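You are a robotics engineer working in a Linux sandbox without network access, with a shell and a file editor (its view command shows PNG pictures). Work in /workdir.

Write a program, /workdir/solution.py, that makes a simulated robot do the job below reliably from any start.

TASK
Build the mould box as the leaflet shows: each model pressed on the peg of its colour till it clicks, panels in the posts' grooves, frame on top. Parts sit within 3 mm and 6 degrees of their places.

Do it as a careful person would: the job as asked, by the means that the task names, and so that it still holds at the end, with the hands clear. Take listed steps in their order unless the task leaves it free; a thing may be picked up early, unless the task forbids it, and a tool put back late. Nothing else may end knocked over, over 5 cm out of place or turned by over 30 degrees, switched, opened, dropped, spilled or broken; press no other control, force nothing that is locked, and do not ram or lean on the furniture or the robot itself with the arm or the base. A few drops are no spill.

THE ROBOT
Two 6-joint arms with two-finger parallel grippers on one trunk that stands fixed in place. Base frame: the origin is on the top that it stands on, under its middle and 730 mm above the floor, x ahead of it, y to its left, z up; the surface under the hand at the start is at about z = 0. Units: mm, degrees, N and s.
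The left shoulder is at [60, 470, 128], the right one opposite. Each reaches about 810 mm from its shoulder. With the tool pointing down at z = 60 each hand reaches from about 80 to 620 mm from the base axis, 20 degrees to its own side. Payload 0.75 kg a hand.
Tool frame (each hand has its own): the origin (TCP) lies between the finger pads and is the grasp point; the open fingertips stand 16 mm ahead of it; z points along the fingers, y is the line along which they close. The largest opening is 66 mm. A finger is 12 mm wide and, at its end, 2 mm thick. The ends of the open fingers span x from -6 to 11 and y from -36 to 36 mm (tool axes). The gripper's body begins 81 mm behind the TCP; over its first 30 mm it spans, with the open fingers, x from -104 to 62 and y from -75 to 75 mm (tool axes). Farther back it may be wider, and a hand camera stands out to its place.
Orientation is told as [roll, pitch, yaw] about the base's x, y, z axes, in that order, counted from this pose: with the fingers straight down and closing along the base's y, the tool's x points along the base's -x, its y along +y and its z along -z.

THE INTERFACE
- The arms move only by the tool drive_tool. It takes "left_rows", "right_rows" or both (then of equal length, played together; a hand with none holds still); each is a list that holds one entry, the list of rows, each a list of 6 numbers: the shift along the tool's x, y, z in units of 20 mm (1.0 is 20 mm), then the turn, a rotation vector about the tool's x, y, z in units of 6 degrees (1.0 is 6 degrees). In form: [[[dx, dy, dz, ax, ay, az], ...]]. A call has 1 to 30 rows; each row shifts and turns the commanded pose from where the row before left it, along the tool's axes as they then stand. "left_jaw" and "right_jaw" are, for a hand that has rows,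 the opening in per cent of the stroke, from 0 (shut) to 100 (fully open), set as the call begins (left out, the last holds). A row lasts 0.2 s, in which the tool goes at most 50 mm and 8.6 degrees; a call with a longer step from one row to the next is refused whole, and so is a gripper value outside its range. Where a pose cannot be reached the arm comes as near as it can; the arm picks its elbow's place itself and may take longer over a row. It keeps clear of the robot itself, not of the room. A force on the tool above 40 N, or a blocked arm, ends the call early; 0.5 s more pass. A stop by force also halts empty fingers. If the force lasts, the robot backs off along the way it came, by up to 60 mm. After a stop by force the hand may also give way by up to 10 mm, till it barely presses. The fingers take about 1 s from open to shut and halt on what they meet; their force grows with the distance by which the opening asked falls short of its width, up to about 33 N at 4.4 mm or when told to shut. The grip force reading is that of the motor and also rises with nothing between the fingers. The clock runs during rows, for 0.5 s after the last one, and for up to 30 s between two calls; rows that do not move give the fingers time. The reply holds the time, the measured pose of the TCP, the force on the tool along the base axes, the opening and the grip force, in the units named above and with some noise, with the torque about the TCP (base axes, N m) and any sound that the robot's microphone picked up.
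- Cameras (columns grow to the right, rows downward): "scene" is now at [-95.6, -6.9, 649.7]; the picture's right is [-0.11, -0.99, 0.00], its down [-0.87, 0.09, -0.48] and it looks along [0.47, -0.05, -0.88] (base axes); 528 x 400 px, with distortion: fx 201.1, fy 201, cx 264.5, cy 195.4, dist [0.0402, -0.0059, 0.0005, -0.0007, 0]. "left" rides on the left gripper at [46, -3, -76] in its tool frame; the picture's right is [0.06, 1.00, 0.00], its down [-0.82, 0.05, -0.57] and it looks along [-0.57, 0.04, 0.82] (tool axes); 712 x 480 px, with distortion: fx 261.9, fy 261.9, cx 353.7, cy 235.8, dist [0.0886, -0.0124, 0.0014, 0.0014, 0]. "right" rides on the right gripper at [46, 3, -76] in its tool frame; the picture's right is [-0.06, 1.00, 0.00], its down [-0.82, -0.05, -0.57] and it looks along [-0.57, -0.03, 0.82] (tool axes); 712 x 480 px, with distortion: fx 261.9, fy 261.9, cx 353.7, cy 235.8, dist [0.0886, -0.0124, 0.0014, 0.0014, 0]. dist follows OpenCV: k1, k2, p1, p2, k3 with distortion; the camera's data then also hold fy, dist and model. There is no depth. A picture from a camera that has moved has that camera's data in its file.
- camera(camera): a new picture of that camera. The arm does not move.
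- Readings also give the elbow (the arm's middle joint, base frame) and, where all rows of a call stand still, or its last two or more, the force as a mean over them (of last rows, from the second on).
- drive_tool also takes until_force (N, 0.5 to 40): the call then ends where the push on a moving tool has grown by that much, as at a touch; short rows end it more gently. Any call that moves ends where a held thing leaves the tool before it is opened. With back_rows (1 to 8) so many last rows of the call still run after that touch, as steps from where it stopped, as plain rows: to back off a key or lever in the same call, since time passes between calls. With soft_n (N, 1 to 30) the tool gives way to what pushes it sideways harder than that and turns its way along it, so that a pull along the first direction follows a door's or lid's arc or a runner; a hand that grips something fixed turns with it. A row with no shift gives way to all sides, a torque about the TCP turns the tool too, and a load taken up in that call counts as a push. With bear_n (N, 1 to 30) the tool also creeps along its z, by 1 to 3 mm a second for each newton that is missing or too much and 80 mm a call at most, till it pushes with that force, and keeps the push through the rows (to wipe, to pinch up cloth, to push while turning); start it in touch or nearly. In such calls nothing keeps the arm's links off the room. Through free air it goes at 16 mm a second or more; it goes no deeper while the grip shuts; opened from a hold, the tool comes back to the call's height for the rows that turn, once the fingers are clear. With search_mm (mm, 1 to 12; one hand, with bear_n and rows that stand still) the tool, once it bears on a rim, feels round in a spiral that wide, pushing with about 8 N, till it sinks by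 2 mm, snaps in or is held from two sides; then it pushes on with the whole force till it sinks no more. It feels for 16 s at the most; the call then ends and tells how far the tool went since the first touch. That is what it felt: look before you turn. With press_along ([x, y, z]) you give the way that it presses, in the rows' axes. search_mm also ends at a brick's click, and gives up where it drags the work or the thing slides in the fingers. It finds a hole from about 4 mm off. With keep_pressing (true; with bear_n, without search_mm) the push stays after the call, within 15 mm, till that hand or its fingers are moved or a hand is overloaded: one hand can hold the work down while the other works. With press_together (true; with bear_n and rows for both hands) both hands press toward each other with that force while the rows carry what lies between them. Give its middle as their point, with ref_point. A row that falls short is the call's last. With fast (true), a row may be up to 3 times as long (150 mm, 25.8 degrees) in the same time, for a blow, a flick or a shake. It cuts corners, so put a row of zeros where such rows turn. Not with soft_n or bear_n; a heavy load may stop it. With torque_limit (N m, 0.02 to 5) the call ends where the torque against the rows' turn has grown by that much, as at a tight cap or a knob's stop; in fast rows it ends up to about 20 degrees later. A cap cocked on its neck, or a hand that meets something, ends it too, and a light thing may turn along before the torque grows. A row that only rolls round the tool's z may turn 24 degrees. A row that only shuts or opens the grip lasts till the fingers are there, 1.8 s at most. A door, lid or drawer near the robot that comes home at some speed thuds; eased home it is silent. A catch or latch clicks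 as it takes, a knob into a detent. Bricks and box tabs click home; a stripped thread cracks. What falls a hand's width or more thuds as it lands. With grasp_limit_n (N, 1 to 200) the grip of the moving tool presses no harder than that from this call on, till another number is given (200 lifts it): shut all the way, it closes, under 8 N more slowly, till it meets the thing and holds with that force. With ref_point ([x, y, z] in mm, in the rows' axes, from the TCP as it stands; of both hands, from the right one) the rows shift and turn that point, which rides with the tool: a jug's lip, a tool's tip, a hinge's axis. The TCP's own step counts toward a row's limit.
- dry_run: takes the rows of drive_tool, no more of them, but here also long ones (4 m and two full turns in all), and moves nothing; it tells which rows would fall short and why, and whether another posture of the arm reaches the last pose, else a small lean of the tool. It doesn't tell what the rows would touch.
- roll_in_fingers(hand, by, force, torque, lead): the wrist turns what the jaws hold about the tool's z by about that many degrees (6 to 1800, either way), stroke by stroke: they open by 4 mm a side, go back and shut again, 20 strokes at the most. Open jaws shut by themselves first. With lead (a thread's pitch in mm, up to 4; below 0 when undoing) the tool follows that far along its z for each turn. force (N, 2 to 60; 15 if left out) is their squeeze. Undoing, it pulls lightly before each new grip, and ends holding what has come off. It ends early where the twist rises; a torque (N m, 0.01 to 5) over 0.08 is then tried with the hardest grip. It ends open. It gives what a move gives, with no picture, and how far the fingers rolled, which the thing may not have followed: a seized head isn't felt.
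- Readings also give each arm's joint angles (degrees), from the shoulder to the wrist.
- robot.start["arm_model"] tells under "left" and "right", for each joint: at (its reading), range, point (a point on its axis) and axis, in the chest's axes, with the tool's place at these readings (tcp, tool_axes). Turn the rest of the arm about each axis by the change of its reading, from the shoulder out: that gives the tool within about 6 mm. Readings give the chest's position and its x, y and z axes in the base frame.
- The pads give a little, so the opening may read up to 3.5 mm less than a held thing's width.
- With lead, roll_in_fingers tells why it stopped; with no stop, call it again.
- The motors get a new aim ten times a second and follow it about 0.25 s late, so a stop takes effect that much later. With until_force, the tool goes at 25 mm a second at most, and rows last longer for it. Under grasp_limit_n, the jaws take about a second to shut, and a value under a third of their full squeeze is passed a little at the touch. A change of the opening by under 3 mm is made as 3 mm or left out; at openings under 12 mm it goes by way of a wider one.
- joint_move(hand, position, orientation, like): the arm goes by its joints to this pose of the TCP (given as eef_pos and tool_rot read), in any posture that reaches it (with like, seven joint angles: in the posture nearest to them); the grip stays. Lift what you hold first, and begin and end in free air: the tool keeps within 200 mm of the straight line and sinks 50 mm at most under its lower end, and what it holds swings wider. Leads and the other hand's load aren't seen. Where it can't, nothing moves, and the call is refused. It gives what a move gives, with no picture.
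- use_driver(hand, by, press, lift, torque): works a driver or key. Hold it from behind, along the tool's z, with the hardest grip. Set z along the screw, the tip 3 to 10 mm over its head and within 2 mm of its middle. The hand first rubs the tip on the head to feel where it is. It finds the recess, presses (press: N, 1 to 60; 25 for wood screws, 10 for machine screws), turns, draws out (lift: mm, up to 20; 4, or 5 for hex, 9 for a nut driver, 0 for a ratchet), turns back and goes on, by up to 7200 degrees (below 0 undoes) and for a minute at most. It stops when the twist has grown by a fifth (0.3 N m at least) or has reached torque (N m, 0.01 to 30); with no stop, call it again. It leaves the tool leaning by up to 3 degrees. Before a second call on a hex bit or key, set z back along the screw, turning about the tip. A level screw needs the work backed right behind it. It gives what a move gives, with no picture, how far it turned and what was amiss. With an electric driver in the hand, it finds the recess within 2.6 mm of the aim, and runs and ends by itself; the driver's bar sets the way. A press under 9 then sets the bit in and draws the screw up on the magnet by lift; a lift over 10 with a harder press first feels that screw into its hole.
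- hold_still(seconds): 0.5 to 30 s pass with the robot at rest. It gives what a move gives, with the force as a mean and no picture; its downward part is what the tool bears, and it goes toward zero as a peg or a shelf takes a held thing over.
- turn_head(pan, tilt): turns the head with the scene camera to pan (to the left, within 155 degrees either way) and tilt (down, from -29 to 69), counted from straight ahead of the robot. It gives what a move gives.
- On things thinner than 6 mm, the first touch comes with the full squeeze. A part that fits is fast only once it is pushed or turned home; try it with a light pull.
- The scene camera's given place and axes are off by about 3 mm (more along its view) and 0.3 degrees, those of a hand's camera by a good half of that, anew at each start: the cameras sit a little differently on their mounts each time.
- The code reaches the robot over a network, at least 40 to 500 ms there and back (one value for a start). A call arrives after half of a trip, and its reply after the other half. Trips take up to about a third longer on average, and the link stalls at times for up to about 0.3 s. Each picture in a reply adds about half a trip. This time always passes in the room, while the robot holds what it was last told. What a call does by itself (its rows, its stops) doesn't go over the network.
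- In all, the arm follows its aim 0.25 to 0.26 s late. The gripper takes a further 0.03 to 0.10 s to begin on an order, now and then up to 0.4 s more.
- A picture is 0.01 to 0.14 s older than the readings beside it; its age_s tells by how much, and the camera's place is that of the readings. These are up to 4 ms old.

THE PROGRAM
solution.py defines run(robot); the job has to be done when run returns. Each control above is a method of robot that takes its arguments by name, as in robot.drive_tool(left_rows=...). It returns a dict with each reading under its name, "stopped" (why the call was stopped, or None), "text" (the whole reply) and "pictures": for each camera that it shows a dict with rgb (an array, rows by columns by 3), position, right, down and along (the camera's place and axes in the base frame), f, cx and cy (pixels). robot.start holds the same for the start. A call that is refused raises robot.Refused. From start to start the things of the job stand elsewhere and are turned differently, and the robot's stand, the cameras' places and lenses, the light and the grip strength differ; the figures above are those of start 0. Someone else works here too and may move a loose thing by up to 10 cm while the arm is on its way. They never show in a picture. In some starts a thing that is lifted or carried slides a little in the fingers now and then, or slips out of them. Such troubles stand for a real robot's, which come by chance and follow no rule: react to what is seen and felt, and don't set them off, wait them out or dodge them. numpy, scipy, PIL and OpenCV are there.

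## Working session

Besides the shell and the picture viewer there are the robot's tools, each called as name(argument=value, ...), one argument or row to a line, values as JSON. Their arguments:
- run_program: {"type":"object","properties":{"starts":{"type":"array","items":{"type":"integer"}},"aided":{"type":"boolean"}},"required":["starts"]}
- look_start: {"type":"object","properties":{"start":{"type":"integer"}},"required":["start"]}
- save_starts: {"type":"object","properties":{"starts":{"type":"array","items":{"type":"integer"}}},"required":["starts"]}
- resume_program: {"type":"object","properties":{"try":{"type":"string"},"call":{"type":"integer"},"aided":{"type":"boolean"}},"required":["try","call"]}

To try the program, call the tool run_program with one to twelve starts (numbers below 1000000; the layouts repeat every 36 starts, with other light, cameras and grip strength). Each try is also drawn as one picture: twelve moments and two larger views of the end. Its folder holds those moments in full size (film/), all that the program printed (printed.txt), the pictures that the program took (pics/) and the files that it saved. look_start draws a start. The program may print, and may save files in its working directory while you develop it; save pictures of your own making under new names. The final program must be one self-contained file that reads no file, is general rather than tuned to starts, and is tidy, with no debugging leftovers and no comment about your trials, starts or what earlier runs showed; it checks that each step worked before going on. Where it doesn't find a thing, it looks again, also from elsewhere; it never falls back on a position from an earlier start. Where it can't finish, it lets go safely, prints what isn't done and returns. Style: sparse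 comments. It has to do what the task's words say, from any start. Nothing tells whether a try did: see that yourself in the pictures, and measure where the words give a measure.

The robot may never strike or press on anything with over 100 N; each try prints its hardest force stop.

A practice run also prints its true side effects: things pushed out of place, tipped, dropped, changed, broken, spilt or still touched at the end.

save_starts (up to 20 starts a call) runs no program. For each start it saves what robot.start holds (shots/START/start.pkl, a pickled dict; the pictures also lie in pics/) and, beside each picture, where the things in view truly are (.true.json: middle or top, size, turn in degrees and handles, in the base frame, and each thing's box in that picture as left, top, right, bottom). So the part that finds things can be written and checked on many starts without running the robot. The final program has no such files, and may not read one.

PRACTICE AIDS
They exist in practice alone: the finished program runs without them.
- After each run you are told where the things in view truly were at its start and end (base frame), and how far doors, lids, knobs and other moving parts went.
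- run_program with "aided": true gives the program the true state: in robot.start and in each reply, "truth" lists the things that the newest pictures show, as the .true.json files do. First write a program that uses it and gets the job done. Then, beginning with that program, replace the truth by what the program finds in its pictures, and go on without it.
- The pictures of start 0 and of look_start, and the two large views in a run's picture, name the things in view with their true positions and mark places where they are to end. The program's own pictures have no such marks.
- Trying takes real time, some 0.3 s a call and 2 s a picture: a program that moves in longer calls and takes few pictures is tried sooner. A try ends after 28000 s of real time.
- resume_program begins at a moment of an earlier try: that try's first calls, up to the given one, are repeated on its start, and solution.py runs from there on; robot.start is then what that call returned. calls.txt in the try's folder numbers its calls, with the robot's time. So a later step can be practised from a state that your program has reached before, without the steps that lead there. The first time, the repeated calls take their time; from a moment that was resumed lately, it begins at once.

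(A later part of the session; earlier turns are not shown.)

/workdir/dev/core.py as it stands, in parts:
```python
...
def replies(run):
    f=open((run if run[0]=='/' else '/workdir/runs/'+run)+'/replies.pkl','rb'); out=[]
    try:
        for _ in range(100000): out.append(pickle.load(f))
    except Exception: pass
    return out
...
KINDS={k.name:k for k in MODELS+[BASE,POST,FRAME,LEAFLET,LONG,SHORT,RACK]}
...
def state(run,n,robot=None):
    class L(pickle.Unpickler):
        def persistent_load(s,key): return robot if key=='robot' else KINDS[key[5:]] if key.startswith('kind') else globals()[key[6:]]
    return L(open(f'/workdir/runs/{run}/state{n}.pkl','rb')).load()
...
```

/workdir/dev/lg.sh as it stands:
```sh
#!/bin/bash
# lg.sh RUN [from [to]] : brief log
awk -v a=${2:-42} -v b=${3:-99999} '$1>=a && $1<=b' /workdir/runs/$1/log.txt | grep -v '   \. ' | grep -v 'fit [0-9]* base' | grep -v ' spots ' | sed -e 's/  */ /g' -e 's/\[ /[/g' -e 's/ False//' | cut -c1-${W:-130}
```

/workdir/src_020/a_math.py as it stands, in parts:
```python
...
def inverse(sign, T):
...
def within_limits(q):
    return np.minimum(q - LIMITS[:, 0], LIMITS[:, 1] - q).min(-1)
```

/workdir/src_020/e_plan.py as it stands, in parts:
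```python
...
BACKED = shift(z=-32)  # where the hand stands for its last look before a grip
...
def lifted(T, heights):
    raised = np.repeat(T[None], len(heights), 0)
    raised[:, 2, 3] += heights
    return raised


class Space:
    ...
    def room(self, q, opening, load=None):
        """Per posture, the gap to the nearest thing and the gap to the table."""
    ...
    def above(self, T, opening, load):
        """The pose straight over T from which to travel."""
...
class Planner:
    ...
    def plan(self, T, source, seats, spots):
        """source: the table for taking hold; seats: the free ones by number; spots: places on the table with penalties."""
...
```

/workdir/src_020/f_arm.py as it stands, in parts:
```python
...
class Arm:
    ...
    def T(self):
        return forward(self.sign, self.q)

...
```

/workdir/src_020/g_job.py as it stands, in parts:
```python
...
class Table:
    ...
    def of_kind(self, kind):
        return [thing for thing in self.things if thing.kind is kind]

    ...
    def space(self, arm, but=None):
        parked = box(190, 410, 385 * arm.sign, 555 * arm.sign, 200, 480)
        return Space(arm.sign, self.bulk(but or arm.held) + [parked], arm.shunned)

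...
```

```bash
cd /workdir/dev && cat ed.py && cat > t1.py <<'EOF'
from core import *
job=state('020_start9',95); th=job.of_kind(KINDS['capstan'])[0]; c=job.plan(th); arm=job.arms[0]
goal=th.T@c.hold@BACKED; sp=job.space(arm); 
print(arm.q,arm.T[:3,3],inverse(1,goal),goal[:3,3])
up,over=sp.above(arm.T,66,None),sp.above(goal,66,None); print(up[:3,3],over[:3,3],inverse(1,up),inverse(1,over))
col=lifted(goal,np.linspace(0,150,12)); q=inverse(1,col); print(np.c_[q,within_limits(q),np.array(sp.room(q,66)).T].round())
path=np.linspace(inverse(1,up),inverse(1,over),15); print(np.c_[path,np.array(sp.room(path,66)).T].round())
EOF
python3 t1.py
```

```text
def sub(f,a,b):
    f='/workdir/'+f; s=open(f).read(); assert s.count(a)==1,(f,a,s.count(a)); open(f,'w').write(s.replace(a,b))
def between(f,a,b,new):
    f='/workdir/'+f; s=open(f).read(); assert s.count(a)==1,(f,a,s.count(a)); i=s.index(a); j=s.index(b,i+1) if b else len(s); open(f,'w').write(s[:i]+new+s[j:])
A,B,C,D,E,F,G,H,I='src/a_math.py src/b_shape.py src/c_parts.py src/d_view.py src/e_plan.py src/f_arm.py src/g_job.py src/h_work.py src/i_job.py'.split()
[ 17.3  -32.96 142.57  -0.12  70.52 -12.4 ] [ 221.36 -420.15  111.73] [ 51.14   1.56 139.62 -24.32  74.71 -23.24] [ 217.14 -401.41   41.47]
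[ 221.36 -420.15  185.  ] [ 217.14 -401.41  185.  ] [ 17.3  -36.38 130.23  -0.11  86.28 -12.43] [ 51.14 -16.54 125.3  -24.21 104.4  -36.41]
[[ 51.   2. 140. -24.  75. -23.  32.  26.  29.]
 [ 51.  -1. 139. -24.  78. -25.  33.  34.  42.]
 [ 51.  -3. 138. -24.  81. -26.  34.  40.  56.]
 [ 51.  -5. 137. -24.  84. -27.  35.  40.  70.]
 [ 51.  -7. 136. -23.  86. -29.  34.  40.  83.]
 [ 51.  -9. 134. -23.  89. -30.  31.  40.  97.]
 [ 51. -11. 133. -23.  92. -31.  28.  35. 111.]
 [ 51. -12. 132. -23.  95. -32.  25.  29. 124.]
 [ 51. -14. 130. -24.  98. -33.  22.  23. 138.]
 [ 51. -15. 128. -24. 100. -35.  20.  18. 152.]
 [ 51. -16. 126. -24. 103. -36.  17.  14. 165.]
 [ 51. -17. 124. -24. 106. -37.  14.  11. 179.]]
[[ 17. -36. 130.  -0.  86. -12.  13. 169.]
 [ 20. -35. 130.  -2.  88. -14.   9. 167.]
 [ 22. -34. 130.  -4.  89. -16.   5. 164.]
 [ 25. -32. 129.  -5.  90. -18.   3. 162.]
 [ 27. -31. 129.  -7.  91. -19.   0. 161.]
 [ 29. -29. 128.  -9.  93. -21.  -1. 160.]
 [ 32. -28. 128. -10.  94. -23.  -2. 160.]
 [ 34. -26. 128. -12.  95. -24.  -3. 160.]
 [ 37. -25. 127. -14.  97. -26.  -2. 161.]
 [ 39. -24. 127. -16.  98. -28.  -1. 162.]
 [ 41. -22. 127. -17.  99. -30.   0. 163.]
 [ 44. -21. 126. -19. 101. -31.   2. 165.]
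 [ 46. -19. 126. -21. 102. -33.   5. 167.]
 [ 49. -18. 126. -22. 103. -35.   8. 169.]
 [ 51. -17. 125. -24. 104. -36.  12. 172.]]
```

```bash
cd /workdir && W=170 dev/lg.sh 020_start7 84 112; W=170 dev/lg.sh 020_start5 440 520 | head -70
```

```text
 84 259.9 bear 10 [0.15 -0.04 0.01 0.34 -0.2 0.48] [-2.5 -1.9 12.3] True
 88 265.2 fit 30 seated buoy 0.52 455 [323.66 -108.24 17.71] [-0.17 0.36 1.15 0.11 -0.02 0. ]
 88 265.2 == capstan
 91 273.1 fit 31 capstan 0.68 448 [142.91 -27.1 12.21]
 91 273.1 plan capstan 4.55 -1 0 [396.84 -129.71 16. ] lean 54.97 38.00
 95 290.3 fit 32 capstan 0.66 453 [138.67 -26.85 14.29]
 100 299.9 gripped 22.40 24.00 [-1.14 -0.07 -0.05 0.1 -0.02 0.36]
 103 311.2 == capstan
 104 311.2 fit 33 held capstan 0.73 492 [-4.28 0.29 19.36] [-0.49 0.23 0.9 ] [-0.15 -0.19 -0.12] 
 104 311.2 handiest [inf]
 104 311.2 !! TROUBLE Trouble the capstan sits badly in the fingers
 104 311.2 == capstan
 104 311.2 plan capstan 3.45 -1 0 [392.07 -126.36 16. ] lean 38.17 38.17
 105 316.8 == capstan
 106 316.8 fit 35 held capstan 0.76 491 [-4.44 0.26 19.55] [-0.08 -0. 0.25] [0.07 -0.36 0.06] 
 106 316.8 handiest [inf]
 106 316.8 !! TROUBLE Trouble the capstan sits badly in the fingers
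 106 316.8 == capstan
 106 316.8 plan capstan 3.50 -1 0 [392.06 -126.49 16. ] lean 38.48 38.53
 107 322.8 == capstan
 108 322.8 fit 37 held capstan 0.77 491 [-4.54 0.24 19.54] [-0.06 -0. 0.03] [0.02 -0.16 0.02] 
 108 322.8 handiest [inf]
 108 322.8 !! TROUBLE Trouble the capstan sits badly in the fingers
 108 322.8 == capstan
 108 322.8 plan capstan 3.51 -1 0 [391.92 -126.31 16. ] lean 38.83 38.69
 109 328.9 == capstan
 110 328.9 fit 39 held capstan 0.75 490 [-4.54 0.24 19.75] [-0.03 -0.01 0.19] [-0.03 0.08 -0.03] 
 110 328.9 handiest [inf]
 110 328.9 !! TROUBLE Trouble the capstan sits badly in the fingers
 110 328.9 == capstan
 110 328.9 plan capstan 3.50 -1 0 [391.58 -126.38 16. ] lean 38.92 38.61
 111 334.9 == capstan
 112 334.9 fit 41 held capstan 0.71 490 [-4.38 0.31 19.74] [0.1 0.01 -0.07] [-0.13 0.3 -0.1 ] 
 112 334.9 handiest [inf]
 112 334.9 !! TROUBLE Trouble the capstan sits badly in the fingers
 440 998.5 touch [-0.32 1.18] [-0.32 1.4 9.54 0.52 -0.06 -0.32] [-2.2 -4.4 1.4]
 441 1000.4 touch [1.33 0.48] [0.18 1.38 9.51 0.52 -0.04 -0.02] [-2. -2.2 2. ]
 442 1002.2 touch [0.67 -1.43] [1. 1.46 9.34 0.8 -0.24 -0.02] [-1. 1.3 3.3]
 443 1004.1 touch [-1.5 -0.87] [0.85 1.36 9.33 0.8 -0.26 0.01] [1.7 4.1 5.8]
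 443 1004.1 entered 4 [0.85 1.36 9.33 0.8 -0.26 0.01] [1.7 4.1 5.8]
 444 1005.9 == frame
 445 1005.9 fit 121 held frame 0.71 1077 [-0.09 -50.32 15.77] [0.11 -0.01 0.06] [-0. 0.88 -0. ] 
 445 1005.9 handiest [1.5]
 446 1009.1 hover [0.6 -1.1 13.17 -0.1 0.06 -0.07]
 447 1011.1 touch [0.94 -0.6 ] [1.18 -0.22 9.46 0.37 -0.09 -0.14] [-0.5 1. 6.8]
 448 1013.0 touch [-0.61 -1.17] [0.95 -0.27 9.46 0.5 -0.16 -0.21] [1.4 3.8 7.7]
 449 1014.8 touch [-1.39 0.57] [0.67 0.32 9.53 0.55 -0.16 -0.35] [-0.6 -2.4 2.8]
 450 1016.6 touch [0.5 1.58] [1.21 1.53 9.5 0.62 -0.19 -0.27] [-2. -3.7 1.9]
 451 1018.4 touch [1.76 -0.39] [1.4 1.48 9.43 0.69 -0.17 -0.14] [-1.5 -2.1 1.6]
 451 1018.4 entered 5 [1.4 1.48 9.43 0.69 -0.17 -0.14] [-1.5 -2.1 1.6]
 452 1020.2 == frame
 453 1020.2 fit 123 held frame 0.71 1052 [0.11 -50.31 15.79] [0.13 0.01 0.02] [0.01 0.72 -0.06] 
 453 1020.2 handiest [1.48]
 455 1024.8 hover [-0.23 0.66 12.81 -0.07 0.12 0.01]
 456 1026.8 touch [-0.32 1.18] [-0.08 1.42 9.14 0.42 -0.02 -0.14] [1.2 0.6 5. ]
 457 1028.4 touch [1.33 0.48] [0.34 1.46 9.11 0.52 -0.04 -0.19] [0.4 5.2 9.6]
 458 1030.4 touch [0.67 -1.43] [0.12 1.15 9.04 0.74 -0.02 -0.17] [0.6 4.8 6. ]
 459 1032.2 touch [-1.5 -0.87] [-0.06 1.03 9.12 0.77 -0.13 -0.17] [0.3 1.8 3.5]
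 460 1033.8 touch [-1.07 1.53] [0.19 2.14 9.15 0.52 -0.07 -0.22] [-0.5 1. 4. ]
 460 1033.8 entered 6 [0.19 2.14 9.15 0.52 -0.07 -0.22] [-0.5 1. 4. ]
 461 1035.6 !! TROUBLE Trouble the frame won't go into its place
 461 1035.6 == frame
 461 1035.6 plan frame 0.05 1 0 [209.43 -80.14 68. ] lean 2.50 2.30
 462 1039.0 == frame
 463 1039.0 fit 125 held frame 0.72 1057 [0.17 -50.35 16.03] [0.03 -0.04 0.24] [-0.05 0.35 0.08] 
 463 1039.0 handiest [1.48]
 464 1042.2 hover [0.35 0.3 12.34 -0.05 0.27 0.12]
 465 1044.2 touch [0. 0.] [1.18 1.08 9.02 0.46 -0.15 -0.07] [0.3 3.6 7.6]
 466 1045.9 touch [0.06 -0.7 ] [1.05 1.16 9. 0.52 -0.2 -0.02] [1.3 4. 8.6]
 467 1047.7 touch [-0.98 -0.17] [0.89 1.12 9.22 0.54 -0.28 -0.13] [0.7 0. 5. ]
 468 1049.3 touch [-0.32 1.18] [1.1 1.79 9.21 0.59 -0.29 -0.13] [-0.6 -2.5 1.4]
 469 1051.0 touch [1.33 0.48] [1.23 1.72 8.94 0.63 -0.05 0.01] [-0.4 -1.9 1.8]
 469 1051.0 entered 0 [1.23 1.72 8.94 0.63 -0.05 0.01] [-0.4 -1.9 1.8]
 470 1052.8 == frame
 471 1052.8 fit 127 held frame 0.71 1046 [0.33 -50.33 15.85] [0.12 0.03 -0.18] [0.15 0.42 -0.09] 
 471 1052.8 handiest [1.49]
 472 1055.7 hover [-0.41 -0.22 12.96 0.01 0.12 -0.24]
 473 1057.7 touch [-0.37 0.34] [1.19 0.78 9.16 0.47 -0.47 -0.08] [-0.2 -0.9 4.6]
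 474 1059.3 touch [0.53 0.69] [1.43 1.25 9.27 0.55 -0.44 -0.13] [-1.8 -3.7 2.3]
 475 1061.1 touch [0.94 -0.6 ] [1.59 1.35 8.94 0.68 -0.17 -0.15] [-1.8 -2.9 1.5]
 476 1062.9 touch [-0.61 -1.17] [1.35 1.35 8.83 0.73 -0.21 -0.19] [0.4 2.4 5.4]
 477 1064.8 touch [-1.39 0.57] [1.25 1.22 9.17 0.67 -0.46 -0.23] [0.1 -4.5 1.2]
 477 1064.8 entered 1 [1.25 1.22 9.17 0.67 -0.46 -0.23] [0.1 -4.5 1.2]
 478 1066.8 == frame
 479 1066.8 fit 129 held frame 0.70 1036 [0.69 -50.3 15.75] [0.3 0.02 -0.1 ] [-0.12 0.65 0.05] 
 479 1066.8 handiest [1.5]
 480 1069.7 hover [-0.25 -0.64 12.76 0.01 0.12 0.06]
 481 1071.7 touch [0.06 -0.7 ] [0.45 0.66 9.42 0.58 -0.18 -0.11] [1.1 2.5 7.5]
 482 1073.5 touch [-0.98 -0.17] [0.2 0.79 9.51 0.59 -0.35 -0.2 ] [0.8 0. 6.3]
 483 1075.3 touch [-0.32 1.18] [0.87 2. 9.54 0.57 -0.26 -0.31] [-0.3 1.1 3.8]
 484 1077.2 touch [1.33 0.48] [1.14 1.94 9.45 0.62 -0.35 -0.21] [-1.4 -3.1 2.8]
 485 1079.0 touch [0.67 -1.43] [0.82 1.75 9.24 0.91 -0.34 -0.26] [-1.1 1.2 5.2]
 485 1079.0 entered 2 [0.82 1.75 9.24 0.91 -0.34 -0.26] [-1.1 1.2 5.2]
 486 1080.8 == frame
 487 1080.8 fit 131 held frame 0.70 1031 [0.73 -50.31 15.72] [-0.04 -0. -0.02] [0. 0.83 -0.06] 
 487 1080.8 handiest [1.48]
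 488 1083.7 hover [0.41 0.07 12.99 -0.08 -0.05 -0.15]
 489 1085.7 touch [0.53 0.69] [1.08 2.13 9.29 0.53 -0.24 -0.2 ] [0.7 2. 6.4]
 490 1087.5 touch [0.94 -0.6 ] [1.22 1.99 9.13 0.67 -0.19 -0.12] [-1.5 -1.4 3.5]
 491 1089.3 touch [-0.61 -1.17] [1.04 1.93 9.22 0.86 -0.34 -0.22] [0.9 2.6 4.2]
 492 1091.1 touch [-1.39 0.57] [0.93 1.79 9.24 0.8 -0.32 -0.21] [-0.5 -3.8 1.4]
 493 1092.7 touch [0.5 1.58] [1.35 3.11 8.94 0.75 -0.31 -0.21] [-2. -4.8 0.2]
 493 1092.7 entered 3 [1.35 3.11 8.94 0.75 -0.31 -0.21] [-2. -4.8 0.2]
 494 1094.5 == frame
 495 1094.5 fit 133 held frame 0.73 1014 [1.14 -50.31 15.76] [0.35 -0. 0.04] [0.05 0.72 0.11] 
```

```bash
cd /workdir && cat dev/seat.py; W=150 dev/lg.sh 020_start5 385 426 | grep -v touch; cd dev; python3 seat.py frame 020_start5 | head -12;  python3 seat.py frame 020_start6 020_start8 020_start11 020_start12 020_start15
```

```text
from core import *
kinds=sys.argv[1].split(',')
for run in sys.argv[2:]:
    R=replies(run)
    for n in states(run):
        if n+1>=len(R) or R[n+1][0]!='camera' or R[n+1][1]['camera']=='scene': continue
        job=state(run,n); arm=[a for a in job.arms if a.side==R[n+1][1]['camera']][0]
        if not arm.held or not any(k in arm.held.kind.name for k in kinds): continue
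        job.picture=lambda c:picture(run,R,n+1)
        th=arm.held; prior=arm.T@th.taken
        B=job.see_seat(arm,np.eye(4)); t=truth_of(R[n+1][2],th); b=truth_of(R[n+1][2],job.base)
        if not t or not b: continue
        def err(T):
            e=(apply(T,th.kind.shape.middle)-apply(B,(0,0,-4.5)))-(np.array(t['centre'])-b['centre'])
            u=arm.T[:2,2] if arm.T[2,2]>-.97 else arm.T[:2,0]; u=u/norm(u)
            return np.array([e[:2]@u,np.cross(np.r_[u,0],e)[2],e[2]])
        print(run[4:],n,th.kind.name,arm.side[0],'lean %.0f'%angle_between(arm.T[:3,2],(0,0,-1)),'cam','up' if arm.T[2,0]>0 else 'dn','err(fwd,side,z)',err(th.T).round(1),'prior',err(prior).round(1),'tilt %.1f'%angle_between(th.T[:3,2],(0,0,1)),t['tilt'])
 390 909.3 entered 5 [2.21 2.15 5.25 0.56 -0.28 -0.15] [-1.2 -2.4 3.5]
 391 910.7 bear 4 [2.2 2.13 5.24 0.56 -0.26 -0.18] [-0.1 -0.9 2.4]
 392 912.7 == frame
 393 912.7 fit 109 held frame 0.70 1131 [-0.82 -50.32 15.72] [-3.35 -0.02 -0.27] [-0.1 -3.56 0.23] SLID
 393 912.7 handiest [1.46]
 394 915.6 hover [-0.1 1.2 13.64 0.04 -0.03 0.06]
 399 925.2 entered 6 [0.07 1.73 9.86 0.59 -0.34 -0.18] [-0.3 -2.9 1.4]
 400 927.0 !! TROUBLE Trouble the frame won't go into its place
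 400 927.0 == frame
 400 927.0 plan frame 0.06 1 0 [209.56 -80.14 68. ] lean 4.75 5.06
 401 930.4 == frame
 402 930.4 fit 111 held frame 0.69 1127 [-1.01 -50.3 15.74] [-0.25 0.02 0.02] [0.03 0.55 -0.28] 
 402 930.4 handiest [1.49]
 404 934.9 hover [0.41 0.21 12.82 -0.45 -0.03 0.08]
 409 944.2 entered 0 [1.18 1.85 9.46 0.61 -0.14 -0.09] [-0.9 -2.8 -1.1]
 410 946.0 == frame
 411 946.0 fit 113 held frame 0.70 1124 [-0.8 -50.26 15.47] [0.16 0.04 -0.27] [0.03 0.6 -0.1 ] 
 411 946.0 handiest [1.48]
 413 950.3 hover [-0.66 0.73 14.21 -0.03 0.19 -0.02]
 418 959.6 entered 1 [-0.14 0.86 9.7 0.67 -0.34 -0.09] [-0.1 -2.9 0.5]
 419 961.4 == frame
 420 961.4 fit 115 held frame 0.70 1105 [-0.71 -50.28 15.63] [0. -0.01 0.15] [0.1 0.85 -0.05] 
 420 961.4 handiest [1.48]
 421 964.8 hover [-0.28 -0.88 13.16 -0.06 0.07 0.14]
 426 974.1 entered 2 [0.77 1.35 9.32 0.81 -0.17 -0.2 ] [-0.6 1.4 3.6]
start5 330 frame r lean 0 cam dn err(fwd,side,z) [12.4  0.1  1.1] prior [13.6  0.1  1.5] tilt 0.2 0
start5 339 frame r lean 1 cam dn err(fwd,side,z) [13.3 -0.   1.3] prior [14.4 -0.1  1.2] tilt 0.3 0
start5 348 frame r lean 1 cam dn err(fwd,side,z) [12.4 -0.1  1.7] prior [13.4 -0.2  1.4] tilt 0.3 0
start5 357 frame r lean 2 cam dn err(fwd,side,z) [13.5 -0.2  1.8] prior [14.4 -0.3  1.2] tilt 0.2 0
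start5 368 frame r lean 2 cam dn err(fwd,side,z) [13.5  0.2  1.2] prior [14.3  0.   0.3] tilt 0.6 0
start5 379 frame r lean 3 cam dn err(fwd,side,z) [14.6  0.3  0.7] prior [13.6  0.2 -0.6] tilt 3.8 4
start5 392 frame r lean 2 cam up err(fwd,side,z) [11.3 -0.   0.5] prior [13.7 -0.2 -1. ] tilt 4.1 4
start5 401 frame r lean 5 cam up err(fwd,side,z) [11.4  0.2  1.3] prior [11.6  0.3  1.3] tilt 0.6 1
start5 410 frame r lean 4 cam up err(fwd,side,z) [11.6 -0.3  1.5] prior [11.8 -0.2  1.3] tilt 0.2 0
start5 419 frame r lean 3 cam up err(fwd,side,z) [11.4 -0.3  0.9] prior [11.4 -0.3  0.8] tilt 0.3 0
start5 427 frame r lean 3 cam up err(fwd,side,z) [12.  -0.3  1.1] prior [11.9 -0.3  1. ] tilt 0.1 1
start5 436 frame r lean 3 cam up err(fwd,side,z) [12.1 -0.3  1.1] prior [11.9 -0.3  1. ] tilt 0.0 0
start6 351 frame r lean 0 cam dn err(fwd,side,z) [0.  0.8 1.3] prior [-0.2  0.8  0.7] tilt 1.1 1
start8 401 frame r lean 1 cam up err(fwd,side,z) [-0.8 -0.3  1.6] prior [ 0.4 -0.2  2.6] tilt 1.0 1
start11 381 frame r lean 15 cam dn err(fwd,side,z) [0.4 0.4 1.7] prior [-0.4  0.5  1.9] tilt 0.3 1
start12 368 frame r lean 0 cam up err(fwd,side,z) [-2.4 -0.4  0.9] prior [-0.4 -0.4  4.2] tilt 5.2 6
start15 315 frame r lean 0 cam up err(fwd,side,z) [-0.   0.2 -0.9] prior [-0.1  0.7 -1. ] tilt 0.5 1
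```

```bash
cd /workdir && W=150 dev/lg.sh 020_start5 315 332; grep -E ' frame ' runs/020_start5/log.txt | head -12 | cut -c1-200; cat dev/fits.py
```

```text
 317 761.6 fit 94 seated short panel 0.96 378 [188.55 -147.02 15.35] [0.01 0.03 -0.29 -0.04 0.13 -0.1 ]
 317 761.6 == frame
 317 761.6 plan frame 0.00 1 0 [209.66 -80.31 68. ] lean 0.00 0.00
 321 774.4 fit 95 frame 0.55 1775 [320.55 -387.08 1.23]
 321 774.4 !! TROUBLE Trouble the frame has moved
 321 774.4 == frame
 321 774.4 plan frame 0.00 1 0 [209.66 -80.31 68. ] lean 0.34 0.00
 324 787.2 fit 96 frame 0.52 2231 [313.35 -382.98 1.52]
 327 794.4 gripped 13.20 14 [0.47 -0.23 0.44 -0.1 0.02 0.08]
 330 804.9 == frame
 331 804.9 fit 97 held frame 0.71 1095 [0.83 -50.09 17.81] [-1.2 -0.06 0.45] [0.25 0.07 -0.07] 
 331 804.9 handiest [1.33]
   6   11.3 fit 4 frame 0.67 568 [ 295.94 -426.42    0.13]
  14   40.3 fit 7 frame 0.85 2627 [ 292.29 -422.36    2.99]
  14   40.3 calibration right frame [-1.36 -0.74  0.14  2.68  0.89  0.33] [-1.97  0.79  0.75 -0.01 -0.03  0.05] [0.87 1.07 0.83] [[209.17 -80.11  15.78], [ 289.41 -423.67    0.2 ]]
  16   45.7 fit 8 frame 0.88 1954 [ 287.55 -425.01    2.09]
  16   45.7 calibration right frame [-1.57 -0.54  0.47  2.88  0.52 -0.83] [-2.73  1.97 -1.56 -0.09 -0.02  0.06] [0.77 1.3  1.39 2.12] [[209.37 -81.27  15.52], [ 288.85 -424.89    0.52]]
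  19   58.1 fit 9 frame 0.86 2461 [ 287.59 -424.77    0.56]
  19   58.1 calibration right frame [-1.48 -0.45  0.31  2.77  0.6  -0.81] [-2.33  1.33 -1.61 -0.19 -0.04  0.04] [1.34 1.55 1.91 2.13 1.31] [[209.62 -80.71  15.42], [ 288.79 -425.1     0.6 ]]
 317  761.6 plan frame 0.00 1 0 [209.66 -80.31  68.  ] lean 0.00 0.00
 321  774.4 fit 95 frame 0.55 1775 [ 320.55 -387.08    1.23]
 321  774.4 !! TROUBLE Trouble the frame has moved
 321  774.4 plan frame 0.00 1 0 [209.66 -80.31  68.  ] lean 0.34 0.00
 324  787.2 fit 96 frame 0.52 2231 [ 313.35 -382.98    1.52]
# fits.py RUN n1 n2 ... [z=zoom] [h=halfsize]: overlays of numbered fits
from core import *
a=[x for x in sys.argv[2:] if '=' not in x]; o=dict(z='2',h='0',nc='3',raw='0'); o.update(x.split('=') for x in sys.argv[2:] if '=' in x)
run=sys.argv[1] if sys.argv[1][0]=='/' else '/workdir/runs/'+sys.argv[1]; z=float(o['z']); ims=[]
for grp in a:
    im=None
    for k,n in enumerate(grp.split('+')):
        call,cam,name,share,uv=pickle.load(open(f'{run}/fit{int(n):03d}.pkl','rb'))
        if im is None:
            rgb=cv2.imread(picfile(run,call))[...,::-1]; im=canvas(rgb,z,215/np.percentile(rgb,98)); c=(uv.min(0)+uv.max(0))/2 if len(uv) else (356,240); title=f'{n} {name} {share:.2f}'
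        if o['raw']=='0': dots(im,uv,z,[(0,255,0),(255,0,255)][k%2],.9)
    if float(o['h']): im=crop(im,c,float(o['h']),z)
    cv2.putText(im,title,(4,16),0,.55,(0,255,255),1,cv2.LINE_AA); ims.append(im)
sheet(ims,min(int(o['nc']),len(ims)))
```

```bash
cd /workdir/dev && python3 fits.py 020_start5 95 96 97 z=1 nc=2; python3 - <<'EOF'
from core import *
R=replies('020_start5')
for n in (321,324,331):
    print([ (t['centre'],t['yaw']) for t in R[n][2]['truth'] if 'frame' in t['name']])
EOF
```

```text
[([302.0, -375.0, 6.0], 153.0)]
[([302.0, -375.0, 6.0], 153.0)]
[([212.0, -67.0, 105.0], 73.0)]
```

View /workdir/view/a.png

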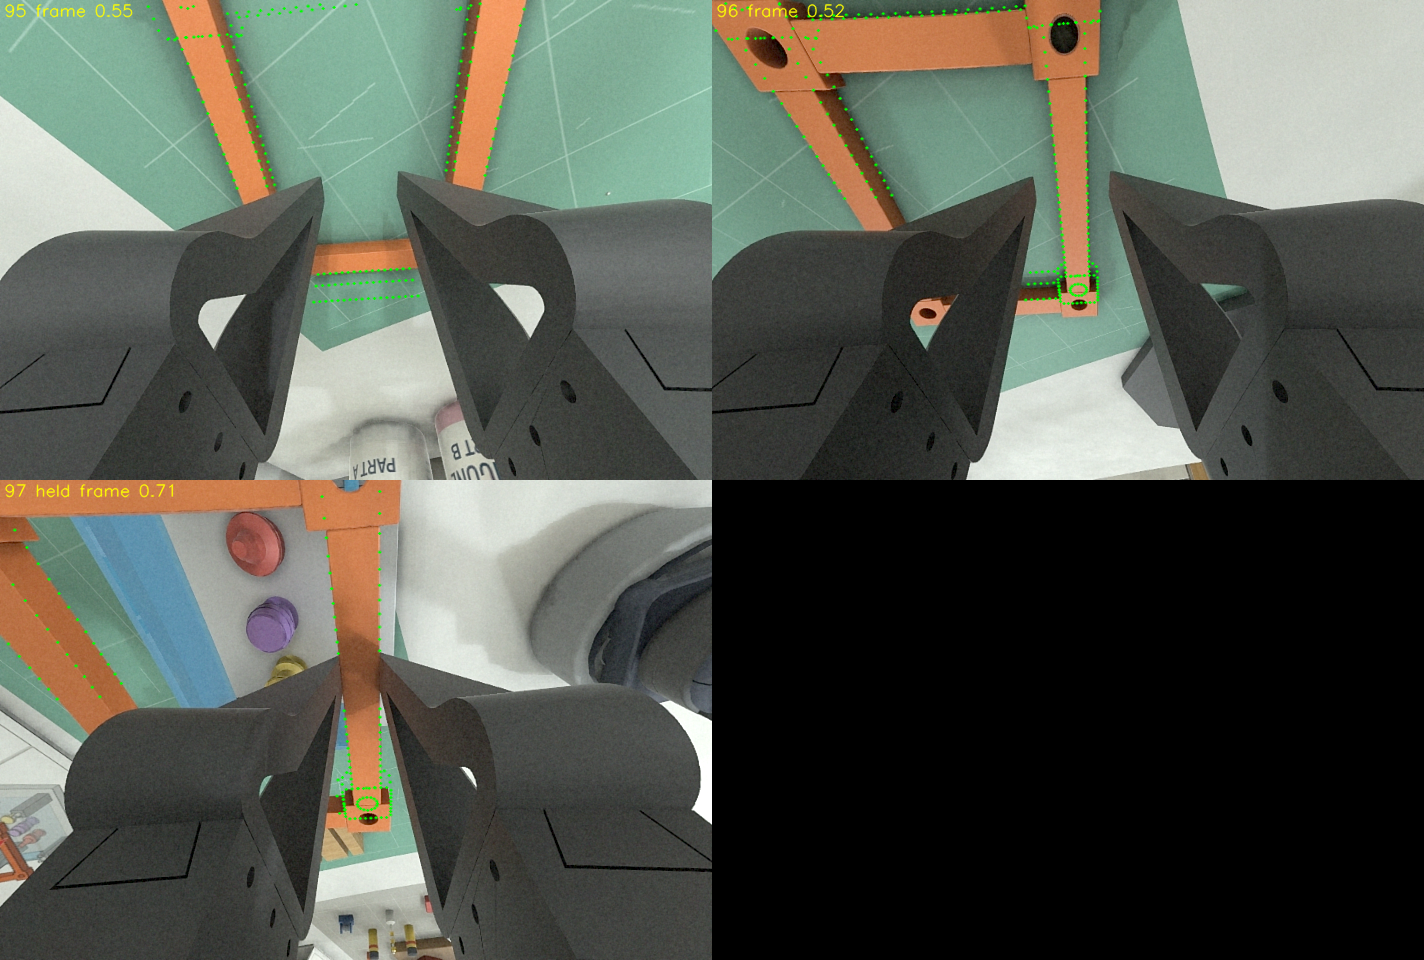

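```bash
cd /workdir && grep -E 'fit [0-9]+ (seated |held )?post|plan post|TROUBLE|entered|SLID' runs/020_start10/log.txt | sed -e 's/  */ /g' | cut -c1-140 | head -90
```

```text
 59 179.6 entered 0 [ 0.26 0.75 1.19 0.12 -0.39 0.32] [-2. -3.1 1.8] False
 86 238.7 entered 0 [ 0.29 -0.15 1.44 -0.07 -0.57 0.25] [-1.6 1. 1.8] False
 110 296.3 entered 0 [ 0.29 0.27 0.25 0.09 -0.2 -0.13] [-0.3 -3.5 0.9] False
 120 316.7 fit 37 post 0.72 460 [186.09 302.46 -0.37]
 120 316.7 plan post 0.50 -1 0 [381.99 -62.96 6. ] lean 14.74 15.00
 122 322.2 fit 38 post 0.79 551 [186.82 302.03 -0.56]
 128 335.2 fit 39 held post 0.75 687 [16.95 0.1 55. ] [ 0.07 0.11 -0.45] [0.05 0.35 0.09] 
 132 345.1 entered 0 [ 3.69 -1.14 8.93 -0.92 -0.56 0.18] [ 7.9 -11.9 8.4] False
 134 346.9 fit 41 held post 0.73 691 [16.21 -0.16 55.2 ] [-0.2 -0.09 0.05] [ 0.31 -0.9 0.12] 
 139 359.3 entered 1 [ 0.96 -3.46 9.33 -1.03 -0.46 -0.06] [ 3.6 -6.5 2.4] False
 141 361.1 fit 43 held post 0.70 684 [16.48 -0.04 55.38] [0.26 0.02 0.19] [-0.17 0.03 0.01] 
 146 372.1 entered 2 [ 2.71 -3.05 9.66 -1.04 -0.52 0. ] [ 8.4 -14.1 8.5] False
 148 373.9 fit 45 held post 0.70 677 [16.74 -0.14 57.4 ] [ 0.5 -0.04 1.95] [ 0.17 -0.41 0.27] SLID
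 155 389.0 entered 3 [ 1.29 -3.09 8.63 -0.83 -0.43 0.09] [-2.1 2.6 -0.2] False
 157 390.7 fit 47 held post 0.70 678 [15.32 -0.08 57.59] [-0.59 0.03 -0.01] [-0.01 -1.38 0.18] 
 166 408.4 entered 4 [ 3.03 -1.02 17.96 -0.9 -0.56 0.08] [-10.1 16.5 -3.2] False
 168 409.9 fit 49 held post 0.75 672 [15.67 -0.21 57.61] [ 0.15 -0.05 0.07] [0.13 0.33 0.03] 
 175 422.4 entered 5 [ 0.8 -0.67 6.55 -0.44 -0.29 0.02] [-6.7 12.4 -3.5] False
 177 424.4 fit 51 held post 0.72 679 [15.39 -0.12 57.59] [-0.14 0.02 -0.05] [-0.09 -0.22 0.03] 
 186 441.1 entered 6 [ 3.47 -2.71 12.98 -0.79 -0.43 0.12] [ 5.8 -9.7 3.5] False
 187 443.0 !! TROUBLE Trouble the post won't go into its place
 187 443.0 plan post 4.58 -1 None [330. 0. 0.] lean 14.95 13.14
 189 446.9 fit 53 held post 0.74 680 [15.29 -0.18 57.33] [-0.01 -0.01 -0.28] [ 0.02 -0.16 -0.23] 
 197 458.6 fit 54 post 0.69 588 [331.14 -2.33 -0.25]
 197 458.6 plan post 0.00 1 0 [383.24 -65.17 6. ] lean 0.14 0.00
 200 472.0 fit 55 post 0.71 741 [329.31 -0.4 -0.43]
 208 486.1 fit 56 held post 0.62 962 [ 3. 0.23 58.25] [-0.16 0.15 -0.46] [-0.12 0.07 0.23] 
 213 495.9 entered 0 [-0.16 0.53 -1.38 0.27 -0.13 0.03] [-0.2 0.5 -0.7] False
 217 500.2 fit 59 seated post 0.73 679 [379.77 -62.26 5.22] [-0.72 0.48 -1.35 0.13 1.01 0.37]
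 221 511.8 fit 60 post 0.65 490 [439.02 229.49 -0.25]
 221 511.8 plan post 1.32 -1 1 [ 268.15 -146.26 6. ] lean 30.01 30.00
 223 518.8 fit 61 post 0.75 471 [439.87 230. 0.4 ]
 230 533.7 fit 62 held post 0.74 696 [28.13 0.27 49.73] [-0.06 0.19 -0.96] [-0.14 0. -0. ] 
 235 544.5 entered 0 [ 1.19 -0.37 -0.7 -0.18 -0.29 0.13] [ 1.7 -9.3 1.5] False
 239 548.8 fit 65 seated post 0.78 554 [ 268.72 -145.57 4.28] [ 0.21 0.1 -1.64 1.44 0.9 0.46]
 244 564.6 fit 66 post 0.73 541 [199.39 -81.35 -0.35]
 244 564.6 plan post 0.00 1 3 [ 440.54 -144.43 6. ] lean 0.16 0.00
 246 572.5 fit 67 post 0.69 726 [199.32 -81.97 -0.14]
 255 588.9 fit 68 held post 0.67 954 [ 3.25 0.29 58.94] [ 0.08 0.15 -0.1 ] [-0.23 0.4 0.29] 
 259 598.4 entered 0 [ 0.42 -0.09 -1.21 0.28 -0.17 0.14] [-0.6 -0.9 0.1] False
 263 602.8 fit 71 seated post 0.69 650 [ 439.84 -143.08 4.86] [-0.23 -0.32 -0.91 -0.29 0.42 -0.31]
 266 610.3 fit 72 post 0.75 547 [88.23 -6.27 0.11]
 266 610.3 plan post 0.78 1 2 [ 327.68 -226.24 6. ] lean 15.09 15.00
 268 616.2 fit 73 post 0.67 542 [87.76 -6.4 0.71]
 275 630.8 fit 74 held post 0.63 780 [-11.07 0.1 55.98] [-0.5 -0. 0.07] [-0.13 0.56 -0.14] 
 280 642.1 entered 0 [ 2.77 4.15 7.64 1.12 -1.05 0.18] [-2.7 -0.4 8.7] False
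 282 643.9 fit 76 held post 0.65 766 [-11.94 0.05 55.54] [-0.19 -0.04 -0.26] [ 0.08 -1.15 -0.28] 
 286 652.8 entered 1 [-0.14 0.81 -1.84 0.04 -0.03 0.13] [1.5 0.3 0.5] False
 290 657.1 fit 79 seated post 0.60 518 [ 327.56 -225.82 4.44] [-0.01 -0.11 -1.49 0.14 0.16 0.09]
 302 688.6 fit 82 held long panel 0.91 762 [ 3.56 -0.02 52.01] [ 1.4 -0.01 3.8 ] [ 0.03 -1.01 -0.1 ] SLID
 328 744.6 entered 0 [ 0.57 2.01 -1.55 0.25 -0.23 -0.03] [ 0.6 -0.2 0.1] False
 371 839.0 entered 0 [ 1.76 1.54 7.57 0.41 -0.39 0.01] [-6.1 -5.2 8. ] False
 379 858.3 entered 1 [ 1.52 1.56 7.22 0.3 -0.26 -0.03] [-1.4 -1. 10.7] False
 388 879.5 entered 2 [ 1.54 1.56 8.2 0.54 -0.45 0.07] [-4.1 -4.1 7.6] False
 396 899.5 entered 3 [ 1.96 1.46 7.7 0.51 -0.56 0.17] [-2.4 -1.6 9.3] False
 404 919.6 entered 4 [ 1.64 1.58 8.1 0.55 -0.56 0.04] [-0.4 -1.4 10. ] False
 412 939.0 entered 5 [ 1.85 1.37 7.74 0.52 -0.71 0.05] [-4.2 -4.5 6.8] False
 421 960.0 entered 6 [ 1.85 1.41 6.9 0.43 -0.55 0.14] [-7.5 -6.1 8.1] False
 422 963.2 !! TROUBLE Trouble the long panel won't go into its place
 431 982.4 fit 118 held long panel 0.93 541 [ 0.68 0.03 54.35] [-2.06 -0.02 5.02] [-0.02 0.62 -0.01] SLID
 432 985.3 entered 0 [ 3.42 1.94 6.26 0.78 -0.75 0.1 ] [3.6 2.8 9.7] False
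 440 1005.2 entered 1 [ 3.31 1.91 7.18 0.82 -0.7 0.31] [1. 0.4 7.8] False
 448 1024.9 entered 2 [ 3.02 2.38 7.38 0.81 -0.81 0.13] [0. 0.1 6.8] False
 456 1044.7 entered 3 [ 3. 2.47 7.54 0.91 -0.93 0.2 ] [2.4 0.8 9.4] False
 464 1065.0 entered 4 [ 2.77 2.24 7.69 0.65 -0.83 0.15] [0.3 0.3 8.2] False
 472 1084.4 entered 5 [ 3.46 1.69 7.24 0.78 -0.99 0.31] [ 4.4 3.6 11.7] False
 481 1105.8 entered 6 [ 3.04 2.28 7.7 0.77 -0.85 0.29] [0.9 1. 8.8] False
 482 1108.8 !! TROUBLE Trouble the long panel won't go into its place
 490 1128.6 entered 0 [ 3.4 2.78 7.7 0.87 -0.98 -0.05] [-1.6 -1.6 6.8] False
 498 1148.0 entered 1 [ 3.37 2.01 7.48 0.77 -0.86 0.32] [ 3.2 2.4 11. ] False
 506 1167.7 entered 2 [ 2.87 2.51 7.63 0.69 -0.87 0.27] [2.1 0.5 9.1] False
 514 1187.2 entered 3 [ 2.91 2.68 6.63 0.74 -0.86 0.05] [2.2 2.3 9.1] False
 523 1209.0 entered 4 [ 2.76 2.4 7.74 0.68 -0.82 0.14] [ 3.3 0.9 10.2] False
 531 1228.5 entered 5 [ 2.96 2.45 7.62 0.78 -0.78 0.19] [ 3.1 2.7 10. ] False
 539 1248.8 entered 6 [ 2.59 2.31 7.24 0.7 -0.85 0.19] [-0.3 -0.8 8.9] False
 540 1251.8 !! TROUBLE Trouble the long panel won't go into its place
 549 1272.6 entered 0 [ 2.27 2.45 6.98 0.66 -0.32 -0.07] [-0.5 -0.8 9.1] False
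 557 1292.1 entered 1 [ 2.84 1.74 7.34 0.59 -0.74 0.36] [-1.4 -2. 7. ] False
 566 1312.8 entered 2 [ 2.52 2.05 7.67 0.73 -0.86 0.28] [ 0.1 -1.3 8. ] False
 574 1332.2 entered 3 [ 2.71 2.46 7.16 0.84 -0.85 0.17] [-2.6 -2.5 5.1] False
 584 1354.7 entered 4 [ 2.54 2.61 7.85 0.79 -0.73 0.37] [-2.7 -2.1 6.5] False
 592 1374.2 entered 5 [ 2.98 2.37 7.86 0.64 -0.63 0.26] [0.6 1.4 8.5] False
 600 1394.0 entered 6 [ 3.11 2.1 7.7 0.69 -0.78 0.27] [1.3 1.7 9.3] False
 601 1397.0 !! TROUBLE Trouble the long panel won't go into its place
```

```bash
cd /workdir && W=150 dev/lg.sh 020_start14 300 335; tail -32 runs/020_start14/log.txt | grep '   \. [lr]' | cut -c1-200
```

```text
 300 725.7 fit 82 held short panel 0.71 728 [1.81 0.18 48.38] [0.09 0.12 0.05] [-0.12 -0.34 -0.04] 
 300 725.7 handiest [0.]
 300 725.7 handiest [0.08 inf]
 303 732.5 hover 43.50 [-0.5 -0.4 1.15 -0.12 0.07 0.04]
 304 737.1 levelled [-5.72 0.06 47.24 -0.34 -0.22 -0.03] [0.9 -0.8 0.3]
 305 741.5 centred [-0.76 -0.04 34.56 0.02 -0.09 -0.06] [1.1 -1.5 0.1]
 306 741.5 fit 84 held short panel 0.65 671 [1.83 0.16 48.34] [0.01 0.01 -0.04] [0.06 0.01 -0.01] 
 307 744.9 entered 0 [0.02 -0.07 0.3 -0.15 0.11 0.17] [2.8 -2.5 3.4]
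 311 749.6 fit 86 seated short panel 0.83 571 [362.65 42.47 17.7 ] [0.96 0.24 0.92 -0.44 -0.88 0.16]
 311 749.6 == short panel
 311 749.6 plan short panel 4.74 -1 None [170. 80. -0.] lean 0.15 0.00
 313 756.8 fit 87 slotted block 0.67 1464 [350.13 196.28 0.69]
 313 756.8 fit 88 short panel 0.65 537 [332.37 197.19 8.59]
 319 766.4 gripped 3.80 5 [-0.18 1.21 -1.07 0.07 0.02 -0.09]
 322 773.6 fit 89 held short panel 0.68 725 [2.55 0.1 49.17] [-0.21 0.06 0.1 ] [-0.09 0.21 -0.03] 
 326 781.2 set down [0.13 0.82 0.53 -0.08 0.06 -0.05] [-0.1 -3. 7.1]
 330 785.8 fit 90 short panel 0.96 710 [113.93 80.29 1.24]
 330 785.8 == short panel
 330 785.8 plan short panel inf 1 0 [361.75 -97.77 16. ] lean 89.91 0.00
 330 785.8 plan short panel inf 1 0 [361.75 -97.77 16. ] lean 89.91 0.00
 330 785.8 !! TROUBLE Trouble no way to bring the short panel to its place
 330 785.8 == short panel
 330 785.8 plan short panel inf 1 0 [361.75 -97.77 16. ] lean 89.91 0.00
 330 785.8 plan short panel inf 1 0 [361.75 -97.77 16. ] lean 89.91 0.00
 330 785.8 !! TROUBLE Trouble no way to bring the short panel to its place
 330 785.8 == short panel
 330 785.8 plan short panel inf 1 0 [361.75 -97.77 16. ] lean 89.91 0.00
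 330 785.8 plan short panel inf 1 0 [361.75 -97.77 16. ] lean 89.91 0.00
 330 785.8 !! TROUBLE Trouble no way to bring the short panel to its place
 330 785.8 == short panel
 330 785.8 plan short panel inf 1 0 [361.75 -97.77 16. ] lean 89.91 0.00
 330 785.8 plan short panel inf 1 0 [361.75 -97.77 16. ] lean 89.91 0.00
 330 785.8 !! TROUBLE Trouble no way to bring the short panel to its place
 330 785.8 == short panel
 330 785.8 plan short panel inf 1 0 [361.75 -97.77 16. ] lean 89.91 0.00
 330 785.8 plan short panel inf 1 0 [361.75 -97.77 16. ] lean 89.91 0.00
 330 785.8 !! TROUBLE Trouble no way to bring the short panel to its place
 325  779.1    . l 4 [170.4  78.3  55.1] F [ 0.8 -3.8  0. ] w 3.80 
 326  781.2    . l 7 [170.2  78.5  49.7] F [-0.1 -3.   7.1] w 3.80 
 327  782.7    . l 4 [170.4  78.3  49.9] F [-0.54  1.8  -1.01] w 3.80 
 328  783.7    . l 1 [171.2  78.5  49.7] F [-0.08 -0.48 -1.35] w 19.80 
 329  785.8    . l 7 [171.8  78.6  83.7] F [ 0.7 -3.4 -1.4] w 19.80 
```

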